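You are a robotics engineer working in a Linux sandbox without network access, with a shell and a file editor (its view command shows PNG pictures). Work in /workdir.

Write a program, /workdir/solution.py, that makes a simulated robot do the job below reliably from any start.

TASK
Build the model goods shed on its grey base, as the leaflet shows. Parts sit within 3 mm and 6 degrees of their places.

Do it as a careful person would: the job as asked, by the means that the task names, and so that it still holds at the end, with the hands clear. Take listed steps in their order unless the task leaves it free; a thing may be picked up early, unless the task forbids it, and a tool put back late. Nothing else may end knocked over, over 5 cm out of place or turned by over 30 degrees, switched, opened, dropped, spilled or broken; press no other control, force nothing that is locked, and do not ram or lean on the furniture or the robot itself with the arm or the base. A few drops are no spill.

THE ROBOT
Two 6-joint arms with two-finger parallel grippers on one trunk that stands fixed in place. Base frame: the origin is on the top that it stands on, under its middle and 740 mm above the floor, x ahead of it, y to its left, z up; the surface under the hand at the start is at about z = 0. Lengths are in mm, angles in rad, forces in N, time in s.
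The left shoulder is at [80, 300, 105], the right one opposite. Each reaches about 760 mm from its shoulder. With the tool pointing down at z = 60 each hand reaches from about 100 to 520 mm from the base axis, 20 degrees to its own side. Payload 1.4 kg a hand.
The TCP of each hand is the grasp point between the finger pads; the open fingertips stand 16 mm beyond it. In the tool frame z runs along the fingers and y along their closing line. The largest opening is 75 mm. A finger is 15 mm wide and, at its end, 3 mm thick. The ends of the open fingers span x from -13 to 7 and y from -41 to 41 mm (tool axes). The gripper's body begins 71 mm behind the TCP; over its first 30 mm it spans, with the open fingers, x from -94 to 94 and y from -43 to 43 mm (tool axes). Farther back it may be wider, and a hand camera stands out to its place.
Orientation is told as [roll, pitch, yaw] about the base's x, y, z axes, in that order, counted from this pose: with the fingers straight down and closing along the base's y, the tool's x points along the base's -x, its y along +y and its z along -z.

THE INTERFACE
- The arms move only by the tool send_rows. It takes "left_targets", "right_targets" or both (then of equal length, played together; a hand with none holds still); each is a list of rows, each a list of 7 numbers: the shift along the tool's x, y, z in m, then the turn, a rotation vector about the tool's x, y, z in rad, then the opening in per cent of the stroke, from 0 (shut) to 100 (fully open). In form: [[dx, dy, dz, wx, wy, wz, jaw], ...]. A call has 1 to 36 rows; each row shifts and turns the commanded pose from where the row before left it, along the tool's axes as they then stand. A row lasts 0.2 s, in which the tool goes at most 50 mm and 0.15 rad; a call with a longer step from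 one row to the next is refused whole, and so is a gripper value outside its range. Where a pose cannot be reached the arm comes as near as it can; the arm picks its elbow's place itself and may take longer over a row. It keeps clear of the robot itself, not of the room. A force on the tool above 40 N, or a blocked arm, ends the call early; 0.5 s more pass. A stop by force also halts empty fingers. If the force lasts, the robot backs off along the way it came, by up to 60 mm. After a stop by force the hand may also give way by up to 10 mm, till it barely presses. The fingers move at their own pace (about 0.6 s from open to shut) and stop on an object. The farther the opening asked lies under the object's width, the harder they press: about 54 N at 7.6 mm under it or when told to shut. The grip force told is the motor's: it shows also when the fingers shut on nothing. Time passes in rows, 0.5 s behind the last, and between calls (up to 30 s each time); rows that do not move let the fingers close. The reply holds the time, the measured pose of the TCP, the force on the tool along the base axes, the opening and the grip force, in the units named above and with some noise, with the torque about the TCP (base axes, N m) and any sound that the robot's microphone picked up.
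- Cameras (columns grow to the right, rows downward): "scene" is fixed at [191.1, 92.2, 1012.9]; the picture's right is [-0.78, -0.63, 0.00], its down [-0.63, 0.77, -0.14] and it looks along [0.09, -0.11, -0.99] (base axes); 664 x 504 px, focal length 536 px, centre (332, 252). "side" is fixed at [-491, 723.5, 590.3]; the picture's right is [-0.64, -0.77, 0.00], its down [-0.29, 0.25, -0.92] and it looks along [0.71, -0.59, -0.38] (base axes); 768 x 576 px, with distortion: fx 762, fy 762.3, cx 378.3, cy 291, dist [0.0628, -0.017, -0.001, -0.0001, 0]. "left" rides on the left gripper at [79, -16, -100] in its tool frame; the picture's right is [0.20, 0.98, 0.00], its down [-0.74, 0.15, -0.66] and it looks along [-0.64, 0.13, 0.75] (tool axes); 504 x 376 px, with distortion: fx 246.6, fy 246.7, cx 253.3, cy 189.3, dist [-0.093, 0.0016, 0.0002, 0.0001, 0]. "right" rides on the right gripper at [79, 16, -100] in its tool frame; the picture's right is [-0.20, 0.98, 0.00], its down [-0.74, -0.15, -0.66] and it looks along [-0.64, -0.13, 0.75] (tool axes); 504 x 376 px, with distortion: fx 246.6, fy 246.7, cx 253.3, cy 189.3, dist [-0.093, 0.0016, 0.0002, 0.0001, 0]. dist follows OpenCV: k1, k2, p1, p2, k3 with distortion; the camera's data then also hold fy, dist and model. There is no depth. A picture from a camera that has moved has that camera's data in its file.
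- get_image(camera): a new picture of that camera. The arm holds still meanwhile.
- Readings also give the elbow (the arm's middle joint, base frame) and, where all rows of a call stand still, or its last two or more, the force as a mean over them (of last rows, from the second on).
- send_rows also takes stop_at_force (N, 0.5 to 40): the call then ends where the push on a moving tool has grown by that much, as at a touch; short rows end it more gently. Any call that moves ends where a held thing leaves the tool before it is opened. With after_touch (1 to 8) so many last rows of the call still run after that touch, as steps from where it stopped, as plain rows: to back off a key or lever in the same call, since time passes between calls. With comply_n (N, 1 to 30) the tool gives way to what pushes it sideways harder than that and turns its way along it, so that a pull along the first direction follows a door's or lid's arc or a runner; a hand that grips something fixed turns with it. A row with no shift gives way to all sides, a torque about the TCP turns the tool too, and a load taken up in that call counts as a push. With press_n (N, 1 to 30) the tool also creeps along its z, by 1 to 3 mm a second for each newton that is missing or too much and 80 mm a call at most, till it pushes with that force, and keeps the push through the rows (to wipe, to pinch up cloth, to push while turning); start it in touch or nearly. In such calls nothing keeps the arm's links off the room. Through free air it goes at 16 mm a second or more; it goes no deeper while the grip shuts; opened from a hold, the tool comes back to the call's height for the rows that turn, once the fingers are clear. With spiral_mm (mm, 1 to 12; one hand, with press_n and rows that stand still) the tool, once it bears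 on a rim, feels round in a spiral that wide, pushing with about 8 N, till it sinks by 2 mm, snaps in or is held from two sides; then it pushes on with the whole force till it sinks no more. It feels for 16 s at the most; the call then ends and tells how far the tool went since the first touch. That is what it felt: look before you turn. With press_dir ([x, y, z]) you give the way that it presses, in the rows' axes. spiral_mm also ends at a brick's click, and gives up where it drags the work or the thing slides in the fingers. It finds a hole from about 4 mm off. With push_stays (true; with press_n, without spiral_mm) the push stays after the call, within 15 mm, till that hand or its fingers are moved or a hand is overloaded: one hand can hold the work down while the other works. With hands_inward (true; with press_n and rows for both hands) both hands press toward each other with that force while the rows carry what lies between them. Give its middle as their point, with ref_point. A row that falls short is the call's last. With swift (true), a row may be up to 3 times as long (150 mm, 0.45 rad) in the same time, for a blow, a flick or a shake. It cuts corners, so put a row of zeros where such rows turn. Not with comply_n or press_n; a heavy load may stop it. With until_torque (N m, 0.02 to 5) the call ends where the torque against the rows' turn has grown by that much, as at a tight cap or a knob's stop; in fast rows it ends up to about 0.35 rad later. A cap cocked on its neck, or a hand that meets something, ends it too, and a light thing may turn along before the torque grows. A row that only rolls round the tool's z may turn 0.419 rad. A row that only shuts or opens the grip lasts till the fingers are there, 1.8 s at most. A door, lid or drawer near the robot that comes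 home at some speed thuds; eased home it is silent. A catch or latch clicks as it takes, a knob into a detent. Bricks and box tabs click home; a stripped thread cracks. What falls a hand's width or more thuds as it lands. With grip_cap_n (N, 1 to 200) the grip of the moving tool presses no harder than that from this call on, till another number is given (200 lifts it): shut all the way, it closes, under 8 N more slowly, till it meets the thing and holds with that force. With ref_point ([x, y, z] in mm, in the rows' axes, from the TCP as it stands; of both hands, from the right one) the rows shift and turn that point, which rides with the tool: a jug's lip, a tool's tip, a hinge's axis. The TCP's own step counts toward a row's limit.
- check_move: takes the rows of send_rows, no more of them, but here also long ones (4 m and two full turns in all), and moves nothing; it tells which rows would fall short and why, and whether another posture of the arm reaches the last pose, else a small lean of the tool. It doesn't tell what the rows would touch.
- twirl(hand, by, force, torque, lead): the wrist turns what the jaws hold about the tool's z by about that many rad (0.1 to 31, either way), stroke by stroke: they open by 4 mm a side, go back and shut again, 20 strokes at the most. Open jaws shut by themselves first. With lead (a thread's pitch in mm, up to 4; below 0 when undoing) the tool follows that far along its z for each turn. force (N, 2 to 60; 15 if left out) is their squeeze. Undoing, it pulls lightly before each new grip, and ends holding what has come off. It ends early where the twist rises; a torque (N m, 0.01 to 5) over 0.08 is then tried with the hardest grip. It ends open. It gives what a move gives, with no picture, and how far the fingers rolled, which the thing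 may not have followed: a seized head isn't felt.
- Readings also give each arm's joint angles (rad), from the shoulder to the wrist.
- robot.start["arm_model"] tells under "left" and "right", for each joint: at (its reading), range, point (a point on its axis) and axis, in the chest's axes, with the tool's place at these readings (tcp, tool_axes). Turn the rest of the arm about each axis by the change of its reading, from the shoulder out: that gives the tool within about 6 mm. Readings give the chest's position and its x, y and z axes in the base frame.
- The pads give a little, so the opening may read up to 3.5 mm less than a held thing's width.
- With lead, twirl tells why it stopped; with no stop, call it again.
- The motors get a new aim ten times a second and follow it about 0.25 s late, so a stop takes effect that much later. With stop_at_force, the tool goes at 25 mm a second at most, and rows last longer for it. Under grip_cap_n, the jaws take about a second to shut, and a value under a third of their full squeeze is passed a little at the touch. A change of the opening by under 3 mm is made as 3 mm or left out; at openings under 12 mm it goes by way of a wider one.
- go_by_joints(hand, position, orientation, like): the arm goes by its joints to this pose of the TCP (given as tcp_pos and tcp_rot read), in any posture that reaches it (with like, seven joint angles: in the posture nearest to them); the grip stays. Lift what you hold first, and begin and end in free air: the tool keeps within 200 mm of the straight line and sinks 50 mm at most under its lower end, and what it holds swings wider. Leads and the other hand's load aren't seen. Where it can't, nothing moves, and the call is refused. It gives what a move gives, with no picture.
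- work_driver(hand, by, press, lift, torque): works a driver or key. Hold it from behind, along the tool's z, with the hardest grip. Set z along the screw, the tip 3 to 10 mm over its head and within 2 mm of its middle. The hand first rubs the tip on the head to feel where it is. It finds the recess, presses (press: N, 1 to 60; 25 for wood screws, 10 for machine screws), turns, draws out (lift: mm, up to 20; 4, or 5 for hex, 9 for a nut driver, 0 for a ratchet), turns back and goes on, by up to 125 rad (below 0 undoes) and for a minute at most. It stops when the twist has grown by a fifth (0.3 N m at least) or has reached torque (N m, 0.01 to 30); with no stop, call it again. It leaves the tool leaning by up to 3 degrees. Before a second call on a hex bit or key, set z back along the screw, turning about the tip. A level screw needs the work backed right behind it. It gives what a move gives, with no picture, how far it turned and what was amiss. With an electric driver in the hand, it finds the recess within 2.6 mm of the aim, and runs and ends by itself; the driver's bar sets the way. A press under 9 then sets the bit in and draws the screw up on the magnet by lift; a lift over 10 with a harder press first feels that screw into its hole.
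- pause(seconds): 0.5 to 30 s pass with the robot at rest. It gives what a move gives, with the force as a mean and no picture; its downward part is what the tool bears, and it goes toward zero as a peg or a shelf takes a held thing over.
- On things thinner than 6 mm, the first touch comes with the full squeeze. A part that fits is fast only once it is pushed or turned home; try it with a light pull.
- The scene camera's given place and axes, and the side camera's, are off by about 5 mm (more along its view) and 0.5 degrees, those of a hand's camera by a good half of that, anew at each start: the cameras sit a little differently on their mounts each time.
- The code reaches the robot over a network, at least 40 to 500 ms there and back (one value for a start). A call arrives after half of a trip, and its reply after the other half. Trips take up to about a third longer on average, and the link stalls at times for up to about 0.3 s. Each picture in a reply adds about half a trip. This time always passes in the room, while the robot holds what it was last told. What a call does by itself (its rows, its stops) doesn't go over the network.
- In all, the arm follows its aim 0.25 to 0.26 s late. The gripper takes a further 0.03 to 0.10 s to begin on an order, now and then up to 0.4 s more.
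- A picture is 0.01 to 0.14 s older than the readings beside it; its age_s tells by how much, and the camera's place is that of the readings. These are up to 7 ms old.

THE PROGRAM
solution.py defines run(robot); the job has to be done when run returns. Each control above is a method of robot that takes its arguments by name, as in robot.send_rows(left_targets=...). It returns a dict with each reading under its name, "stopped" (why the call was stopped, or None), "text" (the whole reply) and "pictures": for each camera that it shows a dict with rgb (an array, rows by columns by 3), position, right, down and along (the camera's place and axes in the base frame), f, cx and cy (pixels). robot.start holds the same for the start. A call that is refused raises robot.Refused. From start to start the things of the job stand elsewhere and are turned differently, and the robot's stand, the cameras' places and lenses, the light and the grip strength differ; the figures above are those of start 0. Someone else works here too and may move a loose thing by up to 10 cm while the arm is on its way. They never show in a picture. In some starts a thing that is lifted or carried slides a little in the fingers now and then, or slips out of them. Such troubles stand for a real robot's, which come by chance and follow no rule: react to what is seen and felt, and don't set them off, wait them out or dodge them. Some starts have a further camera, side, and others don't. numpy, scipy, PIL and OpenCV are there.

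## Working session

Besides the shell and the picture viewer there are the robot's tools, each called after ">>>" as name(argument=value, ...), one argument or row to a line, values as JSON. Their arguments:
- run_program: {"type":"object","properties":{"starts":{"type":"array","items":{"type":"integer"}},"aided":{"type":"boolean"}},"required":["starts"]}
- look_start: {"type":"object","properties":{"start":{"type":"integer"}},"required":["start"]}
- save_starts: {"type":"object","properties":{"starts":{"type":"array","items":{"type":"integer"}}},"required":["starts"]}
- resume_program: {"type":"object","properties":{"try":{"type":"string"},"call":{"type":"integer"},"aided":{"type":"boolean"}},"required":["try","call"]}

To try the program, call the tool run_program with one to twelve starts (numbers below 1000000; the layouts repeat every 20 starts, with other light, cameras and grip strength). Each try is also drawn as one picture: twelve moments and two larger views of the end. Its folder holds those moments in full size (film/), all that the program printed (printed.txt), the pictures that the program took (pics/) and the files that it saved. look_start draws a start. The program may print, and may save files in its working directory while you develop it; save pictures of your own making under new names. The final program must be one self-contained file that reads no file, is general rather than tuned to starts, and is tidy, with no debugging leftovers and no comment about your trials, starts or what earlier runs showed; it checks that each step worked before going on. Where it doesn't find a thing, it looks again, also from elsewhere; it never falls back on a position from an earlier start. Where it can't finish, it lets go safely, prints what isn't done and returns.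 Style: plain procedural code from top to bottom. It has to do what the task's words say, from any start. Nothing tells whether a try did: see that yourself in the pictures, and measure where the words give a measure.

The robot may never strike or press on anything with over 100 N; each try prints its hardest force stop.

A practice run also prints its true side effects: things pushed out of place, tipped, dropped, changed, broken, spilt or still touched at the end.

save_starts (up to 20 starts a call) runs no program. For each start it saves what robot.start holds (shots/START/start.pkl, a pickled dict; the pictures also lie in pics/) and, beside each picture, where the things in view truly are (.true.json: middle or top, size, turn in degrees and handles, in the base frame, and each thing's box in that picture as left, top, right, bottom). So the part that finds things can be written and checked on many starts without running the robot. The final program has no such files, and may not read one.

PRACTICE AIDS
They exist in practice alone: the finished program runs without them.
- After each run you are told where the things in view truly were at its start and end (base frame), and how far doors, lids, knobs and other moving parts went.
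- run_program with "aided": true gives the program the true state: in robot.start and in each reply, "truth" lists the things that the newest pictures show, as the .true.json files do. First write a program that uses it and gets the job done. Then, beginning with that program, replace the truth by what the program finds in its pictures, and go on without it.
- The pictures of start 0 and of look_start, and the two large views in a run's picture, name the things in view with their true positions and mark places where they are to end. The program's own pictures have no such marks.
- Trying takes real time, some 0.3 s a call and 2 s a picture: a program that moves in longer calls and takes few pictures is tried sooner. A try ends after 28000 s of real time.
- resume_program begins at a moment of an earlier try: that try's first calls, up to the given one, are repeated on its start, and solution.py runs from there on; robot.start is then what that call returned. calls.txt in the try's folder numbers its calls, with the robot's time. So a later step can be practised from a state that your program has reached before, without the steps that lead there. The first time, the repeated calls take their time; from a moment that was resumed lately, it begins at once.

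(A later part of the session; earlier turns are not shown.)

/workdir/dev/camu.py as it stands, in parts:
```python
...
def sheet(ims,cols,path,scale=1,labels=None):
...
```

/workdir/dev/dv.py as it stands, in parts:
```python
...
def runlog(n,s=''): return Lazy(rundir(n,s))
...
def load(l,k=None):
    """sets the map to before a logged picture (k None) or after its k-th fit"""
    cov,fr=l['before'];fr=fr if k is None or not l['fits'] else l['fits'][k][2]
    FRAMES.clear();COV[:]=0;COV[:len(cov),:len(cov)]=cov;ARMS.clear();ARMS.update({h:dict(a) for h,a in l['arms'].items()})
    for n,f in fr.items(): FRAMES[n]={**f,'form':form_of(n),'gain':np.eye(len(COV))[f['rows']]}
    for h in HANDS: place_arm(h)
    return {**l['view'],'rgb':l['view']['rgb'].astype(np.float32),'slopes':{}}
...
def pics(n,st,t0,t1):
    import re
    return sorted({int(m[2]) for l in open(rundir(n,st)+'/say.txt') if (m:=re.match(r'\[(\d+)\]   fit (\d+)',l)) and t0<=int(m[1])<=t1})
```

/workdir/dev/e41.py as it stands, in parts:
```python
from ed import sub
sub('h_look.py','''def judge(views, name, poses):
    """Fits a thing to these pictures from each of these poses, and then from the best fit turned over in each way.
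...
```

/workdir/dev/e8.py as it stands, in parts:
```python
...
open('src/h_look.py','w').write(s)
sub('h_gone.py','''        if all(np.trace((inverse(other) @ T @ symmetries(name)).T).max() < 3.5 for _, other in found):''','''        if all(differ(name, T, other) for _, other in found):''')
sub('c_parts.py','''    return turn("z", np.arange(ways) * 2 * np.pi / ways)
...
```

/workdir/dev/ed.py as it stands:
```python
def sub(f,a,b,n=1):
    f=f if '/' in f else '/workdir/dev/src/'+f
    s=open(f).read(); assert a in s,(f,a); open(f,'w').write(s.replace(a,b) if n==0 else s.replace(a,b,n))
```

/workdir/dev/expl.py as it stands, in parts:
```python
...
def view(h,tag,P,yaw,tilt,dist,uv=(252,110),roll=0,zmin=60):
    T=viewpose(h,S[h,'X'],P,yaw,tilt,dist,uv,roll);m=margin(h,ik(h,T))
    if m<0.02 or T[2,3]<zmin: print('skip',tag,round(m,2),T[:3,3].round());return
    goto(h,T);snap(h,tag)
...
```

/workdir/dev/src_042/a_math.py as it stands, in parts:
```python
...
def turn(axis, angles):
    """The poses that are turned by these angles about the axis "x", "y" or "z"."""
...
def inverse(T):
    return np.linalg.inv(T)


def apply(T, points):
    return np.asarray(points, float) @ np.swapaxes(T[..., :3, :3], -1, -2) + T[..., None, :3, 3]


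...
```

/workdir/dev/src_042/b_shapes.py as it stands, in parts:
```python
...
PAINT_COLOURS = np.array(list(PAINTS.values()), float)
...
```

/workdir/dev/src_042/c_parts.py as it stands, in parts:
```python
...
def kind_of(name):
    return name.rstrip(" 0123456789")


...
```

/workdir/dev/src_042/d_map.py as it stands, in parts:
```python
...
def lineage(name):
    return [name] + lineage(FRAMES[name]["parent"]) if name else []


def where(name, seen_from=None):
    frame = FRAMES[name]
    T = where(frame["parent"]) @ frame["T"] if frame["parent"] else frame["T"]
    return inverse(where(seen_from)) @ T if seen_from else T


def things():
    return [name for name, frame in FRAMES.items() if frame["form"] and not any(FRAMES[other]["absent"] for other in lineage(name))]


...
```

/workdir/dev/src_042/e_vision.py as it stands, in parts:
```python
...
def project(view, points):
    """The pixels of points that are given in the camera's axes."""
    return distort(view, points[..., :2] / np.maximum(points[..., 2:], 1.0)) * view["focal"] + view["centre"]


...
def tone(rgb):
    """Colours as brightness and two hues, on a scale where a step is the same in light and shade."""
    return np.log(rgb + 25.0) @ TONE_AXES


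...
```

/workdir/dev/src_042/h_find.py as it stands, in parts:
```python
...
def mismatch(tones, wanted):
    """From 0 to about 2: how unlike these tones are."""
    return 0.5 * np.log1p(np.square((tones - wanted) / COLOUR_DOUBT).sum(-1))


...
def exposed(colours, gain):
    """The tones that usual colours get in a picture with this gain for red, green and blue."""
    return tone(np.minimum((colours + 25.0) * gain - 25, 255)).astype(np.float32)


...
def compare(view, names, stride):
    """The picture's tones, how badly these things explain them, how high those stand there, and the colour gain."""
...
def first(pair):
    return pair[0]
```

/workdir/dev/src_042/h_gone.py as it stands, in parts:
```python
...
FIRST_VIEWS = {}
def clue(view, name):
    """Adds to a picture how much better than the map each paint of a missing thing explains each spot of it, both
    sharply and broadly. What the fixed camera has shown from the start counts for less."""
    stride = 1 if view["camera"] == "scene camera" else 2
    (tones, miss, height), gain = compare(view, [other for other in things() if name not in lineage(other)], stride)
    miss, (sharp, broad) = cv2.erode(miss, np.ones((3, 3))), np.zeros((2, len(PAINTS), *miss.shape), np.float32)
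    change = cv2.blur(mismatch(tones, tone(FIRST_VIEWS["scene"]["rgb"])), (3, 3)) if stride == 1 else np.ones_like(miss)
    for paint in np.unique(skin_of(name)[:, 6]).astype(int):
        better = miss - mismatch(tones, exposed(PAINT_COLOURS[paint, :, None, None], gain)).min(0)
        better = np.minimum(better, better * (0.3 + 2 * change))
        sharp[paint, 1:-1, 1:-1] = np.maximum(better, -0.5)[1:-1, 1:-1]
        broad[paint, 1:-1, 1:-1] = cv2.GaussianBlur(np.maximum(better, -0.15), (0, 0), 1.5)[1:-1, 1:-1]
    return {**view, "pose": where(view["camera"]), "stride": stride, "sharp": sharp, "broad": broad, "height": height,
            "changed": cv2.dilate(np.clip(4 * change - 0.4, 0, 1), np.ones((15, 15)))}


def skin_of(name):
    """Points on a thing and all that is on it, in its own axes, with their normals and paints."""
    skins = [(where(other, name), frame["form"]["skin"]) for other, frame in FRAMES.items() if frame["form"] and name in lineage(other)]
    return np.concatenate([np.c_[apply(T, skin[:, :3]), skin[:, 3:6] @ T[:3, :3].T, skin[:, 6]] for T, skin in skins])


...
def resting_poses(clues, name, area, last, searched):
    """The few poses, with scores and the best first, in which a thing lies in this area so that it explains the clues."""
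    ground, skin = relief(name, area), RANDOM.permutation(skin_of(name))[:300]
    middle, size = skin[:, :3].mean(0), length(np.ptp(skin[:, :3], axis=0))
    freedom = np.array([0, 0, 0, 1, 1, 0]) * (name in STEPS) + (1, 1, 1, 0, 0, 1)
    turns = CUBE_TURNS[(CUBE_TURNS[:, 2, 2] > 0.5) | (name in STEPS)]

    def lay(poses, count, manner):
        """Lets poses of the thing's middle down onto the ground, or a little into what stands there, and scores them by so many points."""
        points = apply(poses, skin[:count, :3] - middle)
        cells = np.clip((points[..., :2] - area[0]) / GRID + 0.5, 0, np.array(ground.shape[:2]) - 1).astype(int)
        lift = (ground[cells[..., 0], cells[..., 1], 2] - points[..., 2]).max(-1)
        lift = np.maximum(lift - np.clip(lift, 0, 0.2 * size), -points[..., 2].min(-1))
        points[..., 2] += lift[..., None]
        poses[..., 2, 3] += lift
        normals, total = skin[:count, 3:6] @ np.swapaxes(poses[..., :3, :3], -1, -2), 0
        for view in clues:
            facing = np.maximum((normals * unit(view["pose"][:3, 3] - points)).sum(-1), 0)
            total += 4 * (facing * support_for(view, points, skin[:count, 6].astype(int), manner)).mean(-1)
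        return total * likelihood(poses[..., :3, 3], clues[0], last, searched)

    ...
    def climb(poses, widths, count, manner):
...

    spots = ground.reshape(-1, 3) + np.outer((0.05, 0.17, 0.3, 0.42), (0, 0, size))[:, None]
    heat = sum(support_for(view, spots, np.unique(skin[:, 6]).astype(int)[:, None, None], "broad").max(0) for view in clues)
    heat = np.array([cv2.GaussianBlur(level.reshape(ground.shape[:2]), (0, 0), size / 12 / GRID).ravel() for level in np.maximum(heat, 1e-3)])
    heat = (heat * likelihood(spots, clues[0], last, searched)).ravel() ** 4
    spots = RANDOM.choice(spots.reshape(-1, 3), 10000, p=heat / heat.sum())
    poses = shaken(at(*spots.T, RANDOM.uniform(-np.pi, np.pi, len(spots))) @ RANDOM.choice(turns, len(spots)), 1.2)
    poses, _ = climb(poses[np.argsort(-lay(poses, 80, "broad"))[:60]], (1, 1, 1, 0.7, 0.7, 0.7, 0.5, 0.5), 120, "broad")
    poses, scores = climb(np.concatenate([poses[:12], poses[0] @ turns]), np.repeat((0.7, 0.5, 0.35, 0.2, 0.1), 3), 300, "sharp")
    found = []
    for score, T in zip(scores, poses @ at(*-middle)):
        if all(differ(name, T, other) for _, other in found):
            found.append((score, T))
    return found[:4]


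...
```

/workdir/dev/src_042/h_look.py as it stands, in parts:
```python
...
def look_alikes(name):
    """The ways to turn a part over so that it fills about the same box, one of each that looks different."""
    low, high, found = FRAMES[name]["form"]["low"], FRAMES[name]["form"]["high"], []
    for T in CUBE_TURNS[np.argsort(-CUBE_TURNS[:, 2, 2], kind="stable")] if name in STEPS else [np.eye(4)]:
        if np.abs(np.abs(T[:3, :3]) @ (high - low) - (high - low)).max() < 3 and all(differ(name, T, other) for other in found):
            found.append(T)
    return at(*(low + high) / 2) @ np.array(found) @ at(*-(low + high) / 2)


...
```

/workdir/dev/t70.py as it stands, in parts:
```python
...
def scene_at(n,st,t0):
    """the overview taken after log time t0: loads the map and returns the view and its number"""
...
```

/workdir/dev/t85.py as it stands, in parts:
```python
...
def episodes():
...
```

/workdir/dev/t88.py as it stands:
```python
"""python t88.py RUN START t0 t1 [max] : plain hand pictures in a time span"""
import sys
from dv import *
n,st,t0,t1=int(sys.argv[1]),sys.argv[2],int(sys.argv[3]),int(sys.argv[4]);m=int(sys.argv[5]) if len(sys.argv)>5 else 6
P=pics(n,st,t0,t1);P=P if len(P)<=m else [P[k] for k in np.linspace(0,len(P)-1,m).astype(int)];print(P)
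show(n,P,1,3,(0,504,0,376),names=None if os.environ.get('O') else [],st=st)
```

View /workdir/v/b.png

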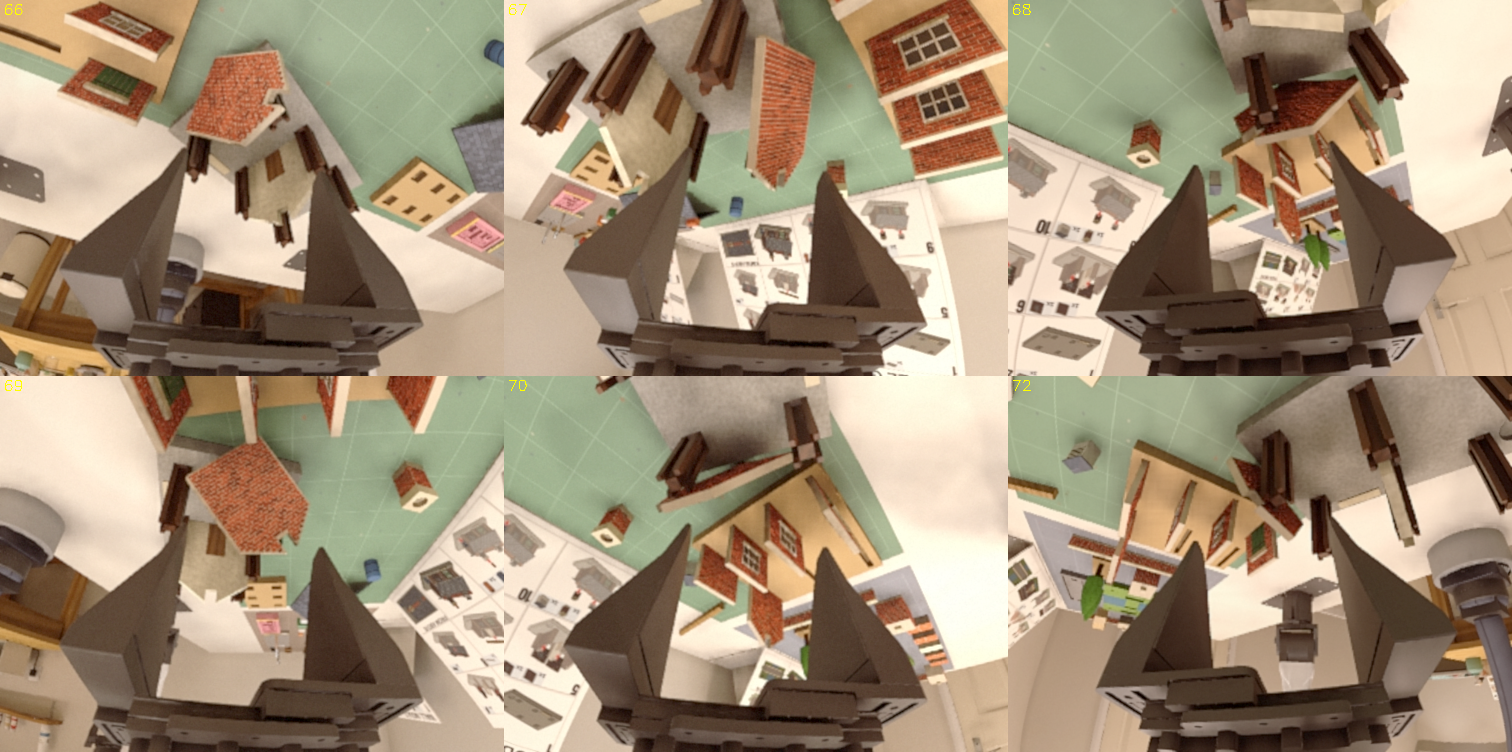

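View /workdir/v/c.png

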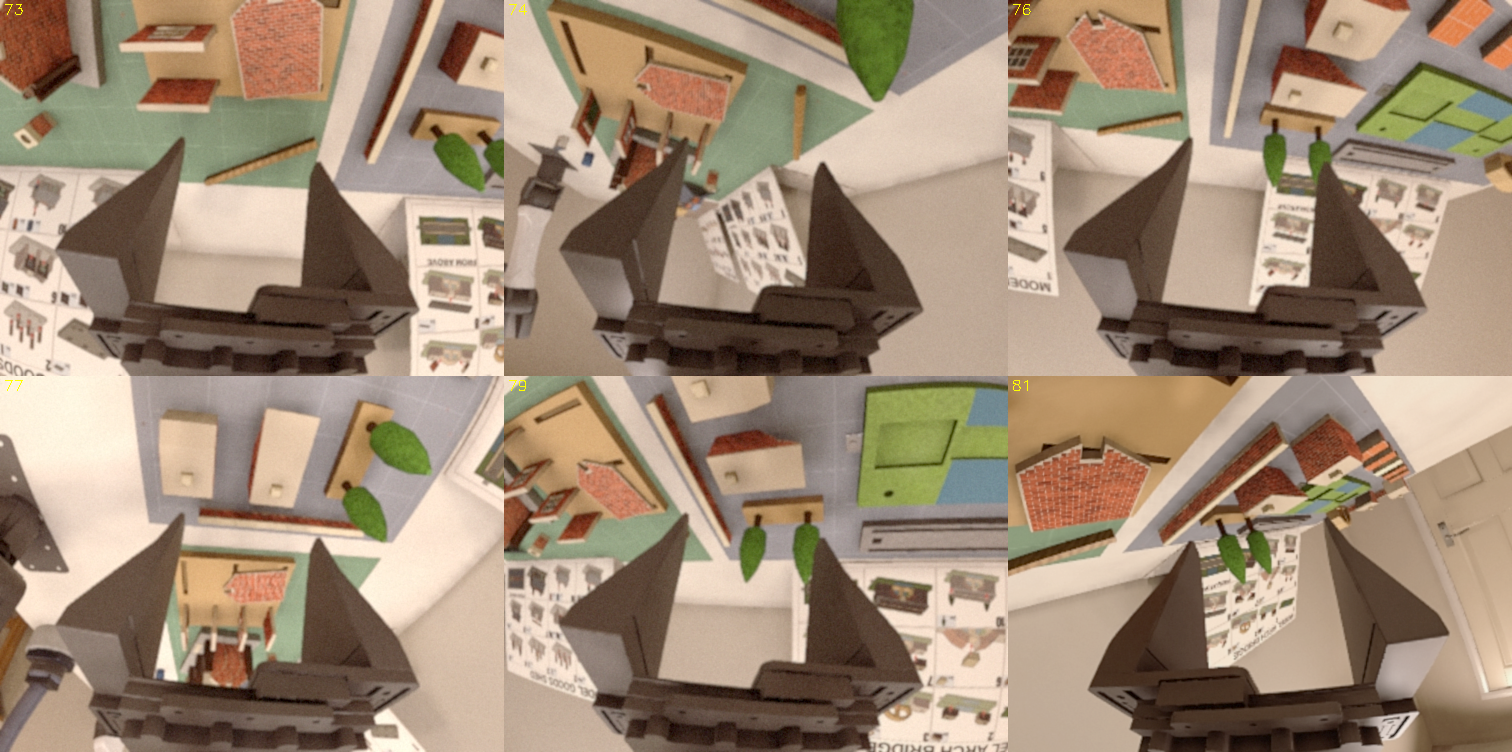

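View /workdir/v/a.png

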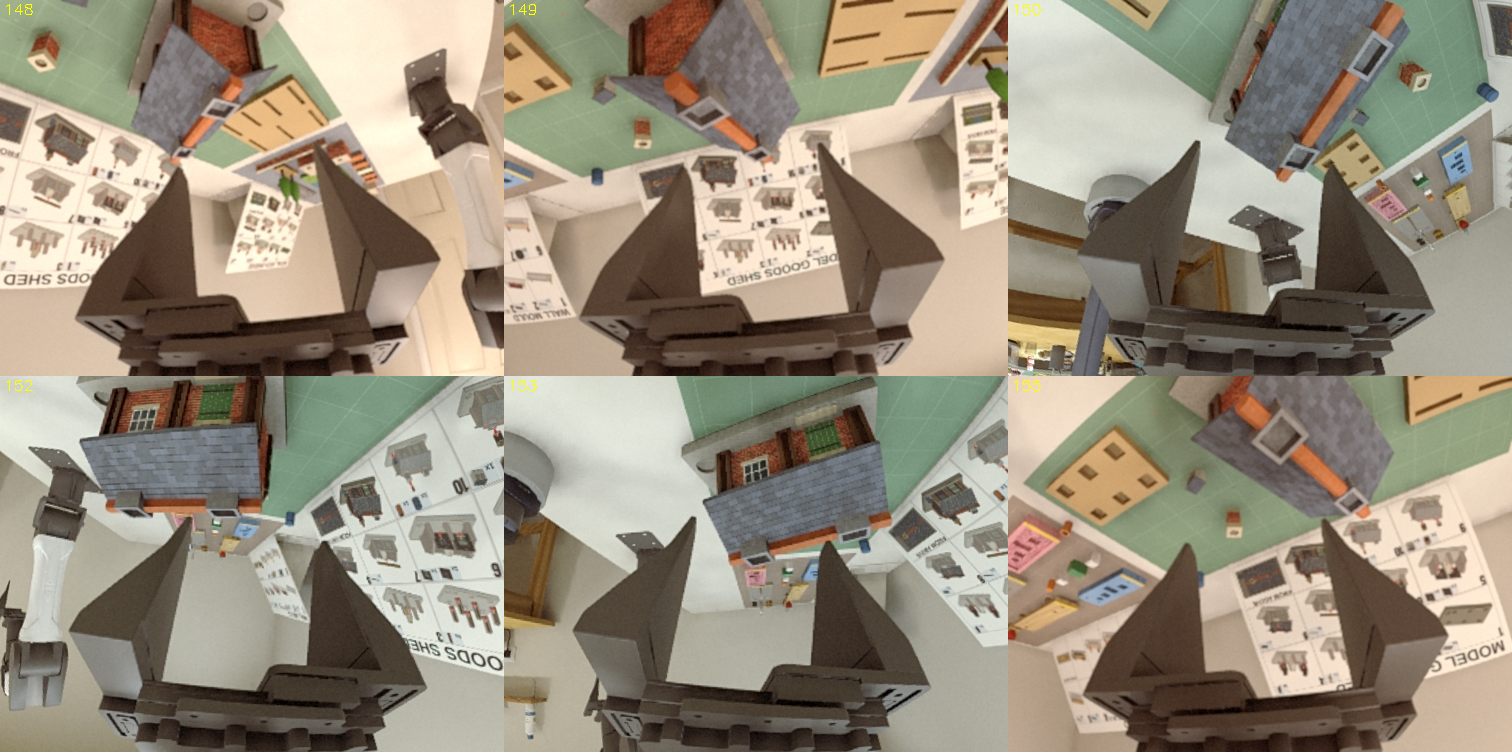

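```bash
cd /workdir/dev; g () { grep -e ' found ' -e judged ../runs/043_start$1/say.txt | awk -F'[][]' -v a=$2 -v b=$3 '$2>=a && $2<=b' | sed 's/array//g; s/  */ /g; s/\[ /[/g' | cut -c1-${4:-170}; }; g 21003 696 800; echo; g 21004 689 770; echo; g 21005 1235 1340
```

```text
[720] found gable 1 [(0.66, ([302., -22., 6.]), ([0.01, 1. , 0.1 ])), (0.66, ([328., -2., 11.]), ([-0.66, 0.76, 0. ])), (0.52, ([340., 19., 50.]), ([-0.83, 0.49, -0.25]))
[733] found gable 1 [(1.58, ([335., 6., 12.]), ([-0.89, 0.46, 0.06])), (1.47, ([343., 24., 31.]), ([-0.94, 0.32, 0.11])), (1.45, ([307., 21., 79.]), ([-0.31, 0.46, -0.83]
[743] found gable 1 [(1.73, ([331., 23., 62.]), ([-0.74, 0.46, -0.48])), (1.7, ([331., 39., 24.]), ([-0.74, 0.07, 0.66])), (1.68, ([289., 58., 17.]), ([0.46, -0.48, 0.74]
[743] judged [331.51 21.34 36.61] [-0.85 0.51 -0.08] [0. 0.06] [0. 0.12] [-0.01 0.02] [331.51 21.34 36.61] [-0.85 0.51 -0.08]
[743] judged [328.56 40.54 24.1 ] [-0.73 0.06 0.69] [0.45 0.27] [0.32 0.29] [0.21 0.18] [328.56 40.54 24.1 ] [-0.73 0.06 0.69]
[744] judged [288.28 58.76 10.86] [0.19 -0.66 0.72] [0.56 0.03] [0.36 0.08] [0.22 -0.01] [288.28 58.76 10.86] [0.19 -0.66 0.72]
[744] judged [270.01 46.51 72.3 ] [0.78 -0.25 -0.58] [0.35 0.84] [0.36 0.61] [0.35 0.61] [270.01 46.51 72.3 ] [0.78 -0.25 -0.58]
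[745] judged [284.66 51.24 109.83] [-0.02 0.1 0.99] [0. 0.25] [0. 0.13] [0. 0.05] [284.66 51.24 109.83] [-0.02 0.1 0.99]
[765] found gable 1 [(1.22, ([319., 27., 67.]), ([-0.62, 0.47, -0.63])), (1.19, ([239., 44., 58.]), ([1. , 0. , -0.08])), (1.18, ([322., 49., 13.]), ([-0.55, -0.09, 0.83]
[765] judged [321.78 25.41 74.55] [-0.59 0.38 -0.71] [0.33 0.24 0.12] [0.34 0.17 0.1 ] [0.4 0.09 0.21] [321.78 25.41 74.55] [-0.59 0.38 -0.71]
[766] judged [240.03 44.06 61.01] [0.96 -0.17 0.21] [0.1 0.13 0.02] [0.16 0.15 0.08] [0.01 -0. -0.05] [240.03 44.06 61.01] [0.96 -0.17 0.21]
[767] judged [321.49 46.36 13.33] [-0.53 -0.07 0.85] [0.26 0.17 0.04] [0.26 0.2 0.07] [0.14 0.16 0.06] [321.49 46.36 13.33] [-0.53 -0.07 0.85]
[768] judged [246.59 19.29 10.62] [0.78 0.6 0.19] [0.12 0.02 0.14] [0.1 0.06 0.15] [0.12 0.04 0.01] [246.59 19.29 10.62] [0.78 0.6 0.19]
[769] judged [284.5 51.64 106.9 ] [-0.04 0.09 1. ] [0.18 0.27 0.05] [0.23 0.2 0.06] [0.05 0.02 -0.04] [284.5 51.64 106.9 ] [-0.04 0.09 1. ]
[792] found gable 1 [(1.64, ([279., 47., 57.]), ([0.91, -0.18, -0.37])), (1.61, ([330., 43., 10.]), ([-0.44, -0.15, 0.89])), (1.57, ([300., 61., 16.]), ([0.39, -0.54, 0.7
[793] judged [273.71 47.45 63.25] [0.89 -0.21 -0.41] [0.6 0.07 0.17] [0.44 0.1 0.19] [0.49 0.18 0.11] [273.71 47.45 63.25] [0.89 -0.21 -0.41]
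[793] judged [332.6 41.67 2.63] [-0.32 -0.45 0.83] [0.45 0.04 0.08] [0.3 0.11 0.2 ] [0.09 -0.01 -0.01] [332.6 41.67 2.63] [-0.32 -0.45 0.83]
[794] judged [296.93 60.2 6.91] [0.06 -0.81 0.58] [0.08 0.07 0.09] [0.1 0.11 0.15] [-0.04 0.08 0.04] [296.93 60.2 6.91] [0.06 -0.81 0.58]
[795] judged [350.2 15.96 47.77] [-0.89 0.44 -0.15] [0.28 0.09 0.11] [0.26 0.11 0.17] [0.21 0.14 0.03] [350.2 15.96 47.77] [-0.89 0.44 -0.15]
[796] judged [285.2 51.77 109.17] [-0.05 0.04 1. ] [0.1 0.05 0.03] [0.14 0.07 0.07] [-0.08 0. -0.01] [285.2 51.77 109.17] [-0.05 0.04 1. ]

[712] found gable 2 [(0.06, ([353., 176., 4.]), ([0.52, 0.85, -0.02])), (0.06, ([402., 200., 6.]), ([-0.93, 0.38, -0.02])), (0.05, ([387., 248., 5.]), ([-0.36, -0.93, 0.0
[724] found gable 2 [(0.09, ([311., 394., 32.]), ([0.57, -0.74, 0.35])), (0.06, ([333., 346., 88.]), ([0.16, 0.14, -0.98])), (0.05, ([338., 369., 3.]), ([-0.08, -0.23, 0.
[734] found gable 2 [(0.06, ([292., 395., 43.]), ([0.85, -0.51, -0.11])), (0.03, ([398., 373., 37.]), ([-0.92, -0.39, -0.02])), (0.03, ([354., 346., 36.]), ([-0.6 , 0.8 ,
[734] judged [291.55 393.05 37.86] [0.72 -0.68 -0.1 ] [0.14 0.04] [0.1 0.01] [0.28 -0.19] [291.55 393.05 37.86] [0.72 -0.68 -0.1 ]
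[734] judged [421.23 219.78 130.82] [-0.02 0.23 0.97] [0.04 0.04] [0.07 0.13] [0.04 -0.03] [421.23 219.78 130.82] [-0.02 0.23 0.97]
[748] found gable 2 [(0.11, ([336., 356., 29.]), ([0.8 , 0.31, 0.51])), (0.09, ([372., 372., 89.]), ([-0.31, -0.08, -0.95])), (0.06, ([349., 393., 84.]), ([0.16, -0.44, -
[748] judged [332.42 354.26 35.85] [0.94 0.34 0.08] [0.35 0. 0.1 ] [0.32 0. 0.19] [0.07 0. 0.07] [332.42 354.26 35.85] [0.94 0.34 0.08]
[749] judged [375.82 375.7 79.2 ] [-0.49 -0.32 -0.81] [0.27 0. 0. ] [0.25 0. 0. ] [0.07 0.12 0.09] [375.82 375.7 79.2 ] [-0.49 -0.32 -0.81]
[751] judged [419.84 218.45 126.96] [-0.13 0.11 0.98] [0.01 0. 0.06] [0.04 0. 0.08] [0.02 -0.04 0.02] [419.84 218.45 126.96] [-0.13 0.11 0.98]
[764] found gable 2 [(0.2, ([338., 433., 35.]), ([-0.15, -0.99, 0.07])), (0.18, ([338., 357., 13.]), ([-0.12, 0.99, 0.02])), (0.17, ([330., 399., 6.]), ([-0.08, -0.19, 0.
[765] judged [335.79 431.27 34.24] [-0.24 -0.97 -0.02] [0. 0.19 0.16] [0. 0.28 0.17] [0. -0.04 0.32] [335.79 431.27 34.24] [-0.24 -0.97 -0.02]
[765] judged [336.69 359.06 3.7 ] [-0.11 0.99 0. ] [0. 0.07 0.15] [0. 0.13 0.11] [0. -0.08 -0.01] [336.69 359.06 3.7 ] [-0.11 0.99 0. ]
[765] judged [329.69 398.95 1.89] [-0.38 -0.08 0.92] [0. 0.14 0.16] [0. 0.2 0.13] [0. -0.05 0.01] [329.69 398.95 1.89] [-0.38 -0.08 0.92]
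[766] judged [314.76 411.68 37.94] [0.59 -0.81 -0.02] [0. 0.38 0. ] [0. 0.39 0.02] [0.23 -0.1 -0.04] [314.76 411.68 37.94] [0.59 -0.81 -0.02]
[767] judged [419.89 217.26 124.58] [-0.08 -0.06 0.99] [0. 0.09 0. ] [0.08 0.11 0. ] [-0.05 0.03 -0.03] [419.89 217.26 124.58] [-0.08 -0.06 0.99]

[1260] found roof [(0.88, ([324., -39., 72.]), ([-0.07, 0.12, 0.99])), (0.86, ([328., -40., 72.]), ([0.01, -0.18, 0.98])), (0.75, ([335., -24., 138.]), ([0. , -0.68, -0.7
[1273] found roof [(1.44, ([327., -37., 75.]), ([-0. , 0.02, 1. ])), (1.4, ([330., -38., 73.]), ([-0.03, 0.07, 1. ])), (1.32, ([345., -80., 126.]), ([-0.35, 0.91, -0.21])
[1285] found roof [(1.3, ([302., -42., 75.]), ([-0. , 0.05, 1. ])), (1.23, ([306., -46., 77.]), ([-0.08, 0.05, 1. ])), (1.0, ([313., -35., 131.]), ([-0.32, -0.44, -0.84])
[1287] judged [305.86 -44.66 79.4 ] [0.02 0.05 1. ] [0.32 0.37] [0.24 0.22] [0.21 0.17] [305.86 -44.66 79.4 ] [0.02 0.05 1. ]
[1289] judged [315.32 -43.6 80.43] [-0. 0.05 1. ] [0.52 0.21] [0.45 0.22] [0.4 0.25] [315.32 -43.6 80.43] [-0. 0.05 1. ]
[1291] judged [312.75 -32.86 134.32] [-0.3 -0.54 -0.79] [0.1 0.07] [0.09 0.12] [0. 0.02] [312.75 -32.86 134.32] [-0.3 -0.54 -0.79]
[1292] judged [308.48 -29.23 120.75] [-0.1 -0.63 -0.77] [0.11 0.07] [0.12 0.12] [0.09 0.07] [308.48 -29.23 120.75] [-0.1 -0.63 -0.77]
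[1293] judged [331.07 -43.87 124.96] [-0.06 -0.19 0.98] [0.12 0.09] [0.12 0.14] [-0. 0.03] [331.07 -43.87 124.96] [-0.06 -0.19 0.98]
[1320] found roof [(1.65, ([325., -38., 77.]), ([0.02, 0.01, 1. ])), (1.6, ([336., -34., 71.]), ([0.07, 0.03, 1. ])), (1.39, ([298., 9., 121.]), ([0.37, -0.93, 0.06])), (
[1323] judged [323.73 -38.5 78.64] [0.02 0.05 1. ] [0.59 0.66 0.56] [0.52 0.46 0.43] [0.69 0.58 0.57] [323.73 -38.5 78.64] [0.02 0.05 1. ]
[1325] judged [325.89 -37.26 78.62] [0.02 0.05 1. ] [0.78 0.9 0.92] [0.8 0.83 0.87] [0.83 0.79 0.85] [325.89 -37.26 78.62] [0.02 0.05 1. ]
[1327] judged [308.2 6.59 113.32] [0.33 -0.93 0.14] [0.42 0.15 0.12] [0.31 0.22 0.18] [0.36 0.38 0.13] [308.2 6.59 113.32] [0.33 -0.93 0.14]
[1329] judged [322.76 -8.07 119.6 ] [0.05 0.12 -0.99] [0.07 0.03 0.07] [0.11 0.06 0.12] [-0.01 0.01 -0. ] [322.76 -8.07 119.6 ] [0.05 0.12 -0.99]
[1331] judged [330.23 -33.19 126.83] [-0.17 0. 0.98] [0.1 0.1 0.02] [0.11 0.13 0.04] [0.07 0. 0. ] [330.23 -33.19 126.83] [-0.17 0. 0.98]
[1333] judged [324.77 -37.77 78.65] [0.02 0.05 1. ] [0.59 0.65 0.56] [0.52 0.46 0.43] [0.69 0.58 0.57] [324.77 -37.77 78.65] [0.02 0.05 1. ]
[1335] judged [324.8 -37.78 78.7 ] [0.02 0.05 1. ] [0.77 0.9 0.92] [0.79 0.83 0.87] [0.83 0.79 0.85] [324.8 -37.78 78.7 ] [0.02 0.05 1. ]
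[1337] judged [326.66 -33.35 128.84] [-0. -0.05 -1. ] [0.08 0.23 0.05] [0.1 0.16 0.07] [0.02 0.02 -0. ] [326.66 -33.35 128.84] [-0. -0.05 -1. ]
[1340] judged [326.53 -33.28 129.06] [-0.01 -0.05 -1. ] [0.08 0.21 0.05] [0.11 0.18 0.07] [0.02 0.02 -0. ] [326.53 -33.28 129.06] [-0.01 -0.05 -1. ]
```

```bash
cd /workdir/dev; cat t70.py | head -30; grep -n "PAINTS = " -A22 src/*.py | cut -d- -f3- | cut -c1-170; FROM=43 python t85.py
```

```text
from dv import *
def scene_at(n,st,t0):
    """the overview taken after log time t0: loads the map and returns the view and its number"""
    d=rundir(n,st);FIRST_VIEWS.update(pickle.load(open(d+'/ck_0.pkl','rb'))[4]);FIXTURES.update(pickle.load(open(d+'/ck_0.pkl','rb'))[3])
    L=runlog(n,st);i=max(pics(n,st,0,t0))
    while not (L[i]['hand']=='scene' and L[i-1]['hand']=='scene'): i+=1
    a=load(L[i-1]);v=load(L[i])
    class R: pass
    import dv;old=dv.fixed_view;dv.fixed_view=lambda r,h:v
    o=overview(None,a);dv.fixed_view=old
    return o,i,L
if __name__=='__main__':
    ims=[]
    for st,t,name in (('20009',700,'window 1'),('20015',657,'gable 1')):
        v,i,L=scene_at(40,st,t);last=where(name);c=clue(v,name)
        p=project(v,apply(inverse(where('scene camera')),[last[:3,3]*(1,1,.3)]))[0].astype(int);r=75
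        sl=np.s_[max(p[1]-r,0):p[1]+r,max(p[0]-r,0):p[0]+r];up=lambda im:cv2.resize(np.clip(im,0,255).astype(np.uint8),(450,450),interpolation=cv2.INTER_NEAREST)
        ims+=[up(v['rgb'][sl]),up(FIRST_VIEWS['scene']['rgb'][sl]),up(np.dstack([128+200*c['better'][PAINT_NAMES.index(k)][sl] for k in ('brick','cream','pane')]))]
        print(i,last[:3,3])
        ims+=[cv2.resize(L[i+1]['view']['rgb'],(603,450))]
    sheet(ims,4,'/workdir/v/a.png',1)
src/b_shapes.py:6:PAINTS = {
    "table": ((224, 184, 154), (224, 184, 154)),
    "mat": ((105, 110, 76), (105, 110, 76)),
    "stone": ((170, 137, 114), (54, 37, 22)),
    "hole": ((76, 56, 42), (36, 24, 16)),
    "step": ((222, 175, 129), (120, 85, 55)),
    "rack": ((152, 100, 53), (71, 38, 11)),
    "post": ((58, 31, 19), (48, 23, 12)),
    "groove": ((48, 23, 12), (48, 23, 12)),
    "glass": ((104, 84, 70), (62, 46, 37)),
    "brick": ((150, 58, 34), (92, 28, 12)),
    "cream": ((203, 157, 118), (122, 87, 53)),
    "green": ((70, 72, 36), (40, 38, 12)),
    "pane": ((90, 62, 44), (62, 39, 24)),
    "beam": ((148, 93, 46), (80, 45, 15)),
    "slate": ((75, 61, 56), (44, 31, 26)),
    "ridge": ((169, 69, 32), (98, 26, 8)),
    "lead": ((102, 79, 68), (58, 39, 29)),
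    "zinc": ((190, 150, 120), (120, 89, 62)),
    "lid": ((88, 72, 68), (60, 46, 42)),
    "flue": ((128, 90, 56), (90, 60, 35)),
    "soot": ((72, 38, 24), (40, 22, 12)),
    "clay": ((203, 104, 55), (107, 36, 7)),
[(0, (43, '21000', 948, 1037, 'window 2', True)), (1, (43, '21000', 1199, 1289, 'window 2', True)), (2, (43, '21000', 1370, 1625, 'post 3', False)), (3, (43, '21002', 643, 721, 'gable 1', True)), (4, (43, '21002', 891, 951, 'window 1', True)), (5, (43, '21002', 974, 1067, 'window 1', True)), (6, (43, '21002', 1119, 1183, 'window 1', True)), (7, (43, '21003', 682, 1021, 'gable 1', False)), (8, (43, '21004', 681, 941, 'gable 2', False)), (9, (43, '21005', 960, 1024, 'window 2', True)), (10, (43, '21005', 1220, 1649, 'roof', False)), (11, (43, '21007', 817, 873, 'plain', True)), (12, (43, '21007', 1401, 1485, 'chimney', True)), (13, (43, '21009', 694, 756, 'plain', True)), (14, (43, '21009', 1030, 1349, 'roof', True)), (15, (43, '21014', 986, 1141, 'window 2', True)), (16, (43, '21014', 1617, 1703, 'vent', True))]
```

```bash
cd /workdir/dev; cat > t89.py <<'EOF'
"""python t89.py RUN START t0 name paint: clue maps"""
from t70 import *
n,st,t0,name,paint=int(sys.argv[1]),sys.argv[2],int(sys.argv[3]),sys.argv[4],list(PAINTS).index(sys.argv[5])
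v,i,L=scene_at(n,st,t0);last=where(name);FRAMES[name]['absent']=True;ims=[]
def pair(v,c,sl):
    s=c['stride'];up=lambda im:cv2.resize(np.clip(im,0,255).astype(np.uint8),(360,270),interpolation=cv2.INTER_NEAREST)
    m=cv2.resize(c['sharp'][paint],None,fx=s,fy=s,interpolation=cv2.INTER_NEAREST)
    return [up(v['rgb'][sl]),up(np.dstack([128+160*m[sl]]*3))]
p=project(v,apply(inverse(where('scene camera')),[last[:3,3]*(1,1,.3)]))[0].astype(int);r=75
ims+=pair(v,clue(v,name),np.s_[max(p[1]-r,0):p[1]+r,max(p[0]-100,0):p[0]+100])
for j in range(i+1,i+4):
    v=load(L[j],0 if L[j]['fits'] else None);FRAMES[name]['absent']=True
    ims+=pair(v,clue(v,name),np.s_[:,:]);print(j,compare(v,things(),2)[1])
sheet(ims,4,'/workdir/v/a.png',1)
EOF
python t89.py 43 21004 681 'gable 2' brick; python -c "
from dv import *
L=runlog(43,'21004')
print(cv2.blur(L[73]['view']['rgb'],(9,9))[50,275],cv2.blur(L[73]['view']['rgb'],(9,9))[65,200],cv2.blur(L[73]['view']['rgb'],(9,9))[95,175],cv2.blur(L[73]['view']['rgb'],(9,9))[130,100])
"
```

```text
73 [1.02 1.07 1.12]
74 [0.95 1.   1.03]
75 [1.01 1.05 1.1 ]
[172  88  59] [156 110  65] [111  35  16] [117 132  98]
```

View /workdir/v/a.png

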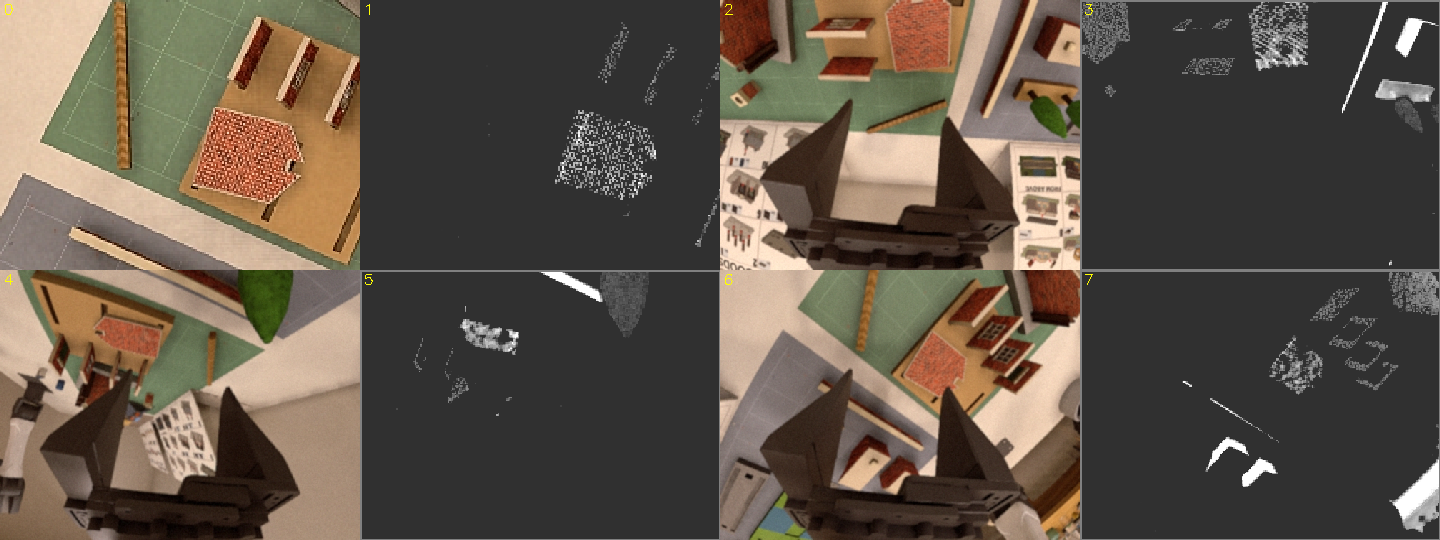

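```bash
cd /workdir/dev; cat > t90.py <<'EOF'
from t85 import *
for n,st,t0,t1,name,ok in episodes():
    if not ok or kind_of(name) not in('gable','plain','window','door'): continue
    v,i,L=scene_at(n,st,t0);j1=max(pics(n,st,t0,t1));load(L[j1+1]);T=where(name)
    if abs(T[2,1])<.9: continue
    out=[]
    for j in range(j1-1,j1+2):
        if L[j]['hand']=='scene': continue
        v=load(L[j],0 if L[j]['fits'] else None);FRAMES[name].update(T=T,parent=None,absent=False)
        g=compare(v,things(),2)[1];sk=skin_of(name);sk=sk[(sk[:,6]==list(PAINTS).index('brick'))&((sk[:,3:6]@T[:3,:3].T)[:,2]>.9)]
        p=project(v,apply(where(name,v['camera']),sk[:,:3])).astype(int);p=p[((p>0)&(p<v['size'])).all(1)]
        if len(p): out.append(((np.median(cv2.blur(v['rgb'],(5,5))[p[:,1],p[:,0]],0)+25)/g-25).round())
    print(st,name,*out)
EOF
python t90.py
```

```text
20003 gable 2 [143.  67.  39.] [150.  70.  41.] [119.  44.  24.]
20003 window 1 [174.  93.  61.] [143.  73.  44.] [140.  64.  37.]
20003 window 1 [135.  66.  39.] [139.  65.  38.] [139.  73.  44.]
20003 window 1 [147.  71.  42.] [164.  83.  50.] [111.  45.  23.]
20003 window 1 [159.  82.  51.] [167.  95.  62.] [154.  70.  43.]
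20003 window 1 [163.  83.  51.] [152.  76.  48.] [138.  58.  32.]
20003 window 1 [153.  74.  44.] [177.  87.  54.] [135.  63.  36.]
20005 door [155.  89.  54.] [161.  91.  60.] [151.  79.  49.]
20014 gable 2 [166.  81.  50.] [157.  75.  46.] [157.  76.  46.]
20014 door [148.  80.  49.] [141.  71.  44.] [130.  63.  37.]
21000 window 2 [150.  75.  46.] [159.  80.  50.] [165.  84.  54.]
21002 window 1 [139.  67.  41.] [154.  76.  46.] [136.  68.  40.]
21002 window 1 [147.  74.  46.] [135.  67.  39.] [116.  41.  20.]
21005 window 2 [178.  97.  63.] [168.  87.  54.] [175.  78.  46.]
21007 plain [138.  64.  36.] [139.  63.  35.] [114.  45.  22.]
21014 window 2 [175.  87.  55.] [124.  55.  29.] [124.  61.  37.]
```

```bash
cd /workdir/dev; cat > e42.py <<'EOF'
from ed import sub
sub('b_shapes.py','"brick": ((150, 58, 34),','"brick": ((153, 74, 45),')
sub('h_look.py','''FRAMES[name]["form"]["high"], []
    for T in CUBE_TURNS[np.argsort(-CUBE_TURNS[:, 2, 2], kind="stable")] if name in STEPS else [np.eye(4)]:''','''FRAMES[name]["form"]["high"], [np.eye(4)]
    for T in CUBE_TURNS if name in STEPS else ():''')
sub('h_look.py','''    """The ways to turn a part over so that it fills about the same box, one of each that looks different."""''','''    """The ways to turn a part so that it fills about the same box, one of each that looks different; no turn comes first."""''')
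sub('h_gone.py','''    stride = 1 if view["camera"] == "scene camera" else 2
    (tones, miss, height), gain = compare(view, [other for other in things() if name not in lineage(other)], stride)
''','''    stride = 1 if view["camera"] == "scene camera" else 2
    soft, first_soft = [cv2.GaussianBlur(each["rgb"], (0, 0), 0.75 * stride) for each in (view, FIRST_VIEWS["scene"])]
    (tones, miss, height), gain = compare({**view, "rgb": soft}, [other for other in things() if name not in lineage(other)], stride)
''')
sub('h_gone.py','''cv2.blur(mismatch(tones, tone(FIRST_VIEWS["scene"]["rgb"])), (3, 3))''','''mismatch(tones, tone(first_soft))''')
sub('h_gone.py','''exposed(PAINT_COLOURS[paint, :, None, None], gain)''','''exposed(np.linspace(*PAINT_COLOURS[paint], 3)[:, None, None], gain)''')
sub('h_gone.py','''        lift = np.maximum(lift - np.clip(lift, 0, 0.2 * size), -points[..., 2].min(-1))
''','''        lift = np.clip(0, np.maximum(lift - 0.2 * size, -points[..., 2].min(-1)), lift + 1)
''')
sub('h_gone.py','''    freedom = np.array([0, 0, 0, 1, 1, 0]) * (name in STEPS) + (1, 1, 1, 0, 0, 1)
    turns = CUBE_TURNS[(CUBE_TURNS[:, 2, 2] > 0.5) | (name in STEPS)]
''','''    freedom = np.array([0, 0, 0, 1, 1, 0]) * (name in STEPS) + (1, 1, 1, 0, 0, 1)
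    turns = CUBE_TURNS[(CUBE_TURNS[:, 2, 2] > 0.5) | (name in STEPS)]
    variants = np.concatenate([turns, turn("y", np.arange(20, 360, 20) * DEG)]) if name in RACK_SLOTS else turns
''')
sub('h_gone.py','''    poses, scores = climb(np.concatenate([poses[:12], poses[0] @ turns]), np.repeat((0.7, 0.5, 0.35, 0.2, 0.1), 3), 300, "sharp")
''','''    poses, _ = climb(np.concatenate([poses[:12], poses[0] @ variants]), np.repeat((0.7, 0.5, 0.35), 4), 200, "sharp")
    poses, scores = climb(np.concatenate([poses[:10], poses[0] @ variants]), np.repeat((0.5, 0.35, 0.2, 0.1), 4), 300, "sharp")
''')
EOF
PYTHONPATH=. python e42.py; FROM=43 bash t85.sh 7 8 10 0 1 14 15 3 4 5 6 9 11 12 13 16
```

```text
43 21004 681 gable 2 0.70:[407. 215. 22.][-1. -0.1 -0.1] 1.39:[404. 216. 9.][-1. -0.2 0. ] 1.69:[409. 217. 10.][-1. -0.2 0. ] 2.27:[407. 217. 12.][-1. -0.2 0.1] 2.75:[407. 218. 15.][-1. -0.2 0. ] JUDG
43 21000 948 window 2 0.56:12/12 1.11:9/9 1.17:5/5 JUDGED 9.3 [350. 122. 22.] [-0.06 1. -0.06] 13s
43 21009 1030 roof 0.65:127/59 1.24:7/7 1.53:126/6 JUDGED 4.0 [ 451. -257. 0.] [ 0. -0. 1.] 16s
43 21002 643 gable 1 0.64:36/36 1.29:53/7 1.56:4/4 JUDGED 1.8 [212. 177. 15.] [-0. 0.66 0.75] 13s
43 21002 974 window 1 1.11:11/11 2.57:4/4 3.51:4/4 4.85:3/3 JUDGED 1.9 [309. 28. 11.] [-0.19 0.97 0.14] 22s
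43 21005 960 window 2 0.54:10/10 0.62:47/14 1.09:46/8 11s
43 21007 1401 chimney 0.39:3/3 0.80:2/2 1.46:2/2 2.45:2/2 JUDGED 0.6 [220. 151. 0.] [-0. -0. 1.] 14s
43 21014 1617 vent 0.17:3/3 0.63:270/264 0.55:3/3 0.60:2/2 JUDGED 0.2 [412. 94. 0.] [-0. -0. 1.] 15s
43 21003 682 gable 1 0.72:[330. -6. 8.][-0.6 0.8 0.1] 1.81:[280. 61. 20.][ 0.5 -0.5 0.7] 2.84:[281. 58. 22.][ 0.6 -0.5 0.7] 3.12:[281. 61. 21.][ 0.5 -0.5 0.7] 5.12:[281. 58. 20.][ 0.5 -0.4 0.7] JUDGED
43 21005 1220 roof 1.02:[319. -41. 78.][ 0.1 -0. 1. ] 1.63:[330. -36. 70.][-0. 0. 1.] 2.06:[338. -33. 70.][0. 0. 1.] JUDGED [326. -37. 77.] [0.03 0.04 1. ] 17s
43 21000 1199 window 2 0.59:88/87 1.07:84/82 1.48:93/92 2.28:97/92 2.82:98/89 26s
43 21014 986 window 2 0.76:11/11 1.24:5/5 2.17:45/16 3.16:4/4 JUDGED 3.8 [263. 81. 26.] [ 0.19 -0.98 -0.07] 23s
43 21002 891 window 1 0.24:174/169 0.45:4/4 0.40:4/4 JUDGED 3.3 [254. 129. 2.] [ 0. -0.16 0.99] 14s
43 21002 1119 window 1 1.01:14/14 2.14:10/10 3.25:5/5 5.00:3/3 JUDGED 0.9 [314. 43. 5.] [ 0. -1. -0.] 22s
43 21007 817 plain 1.38:15/15 3.32:46/3 4.49:48/9 JUDGED 43.4 [439. 210. 10.] [ 0.23 -0.97 0.06] 15s
43 21009 694 plain 0.67:41/4 0.49:48/2 1.32:5/5 JUDGED 3.9 [393. 126. 5.] [-0. -0.15 0.99] 13s
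```

```bash
cd /workdir/dev; O=1 python t88.py 43 21000 1085 1190 9
```

```text
[122, 123, 124, 126, 127, 128, 130, 131, 133]
```

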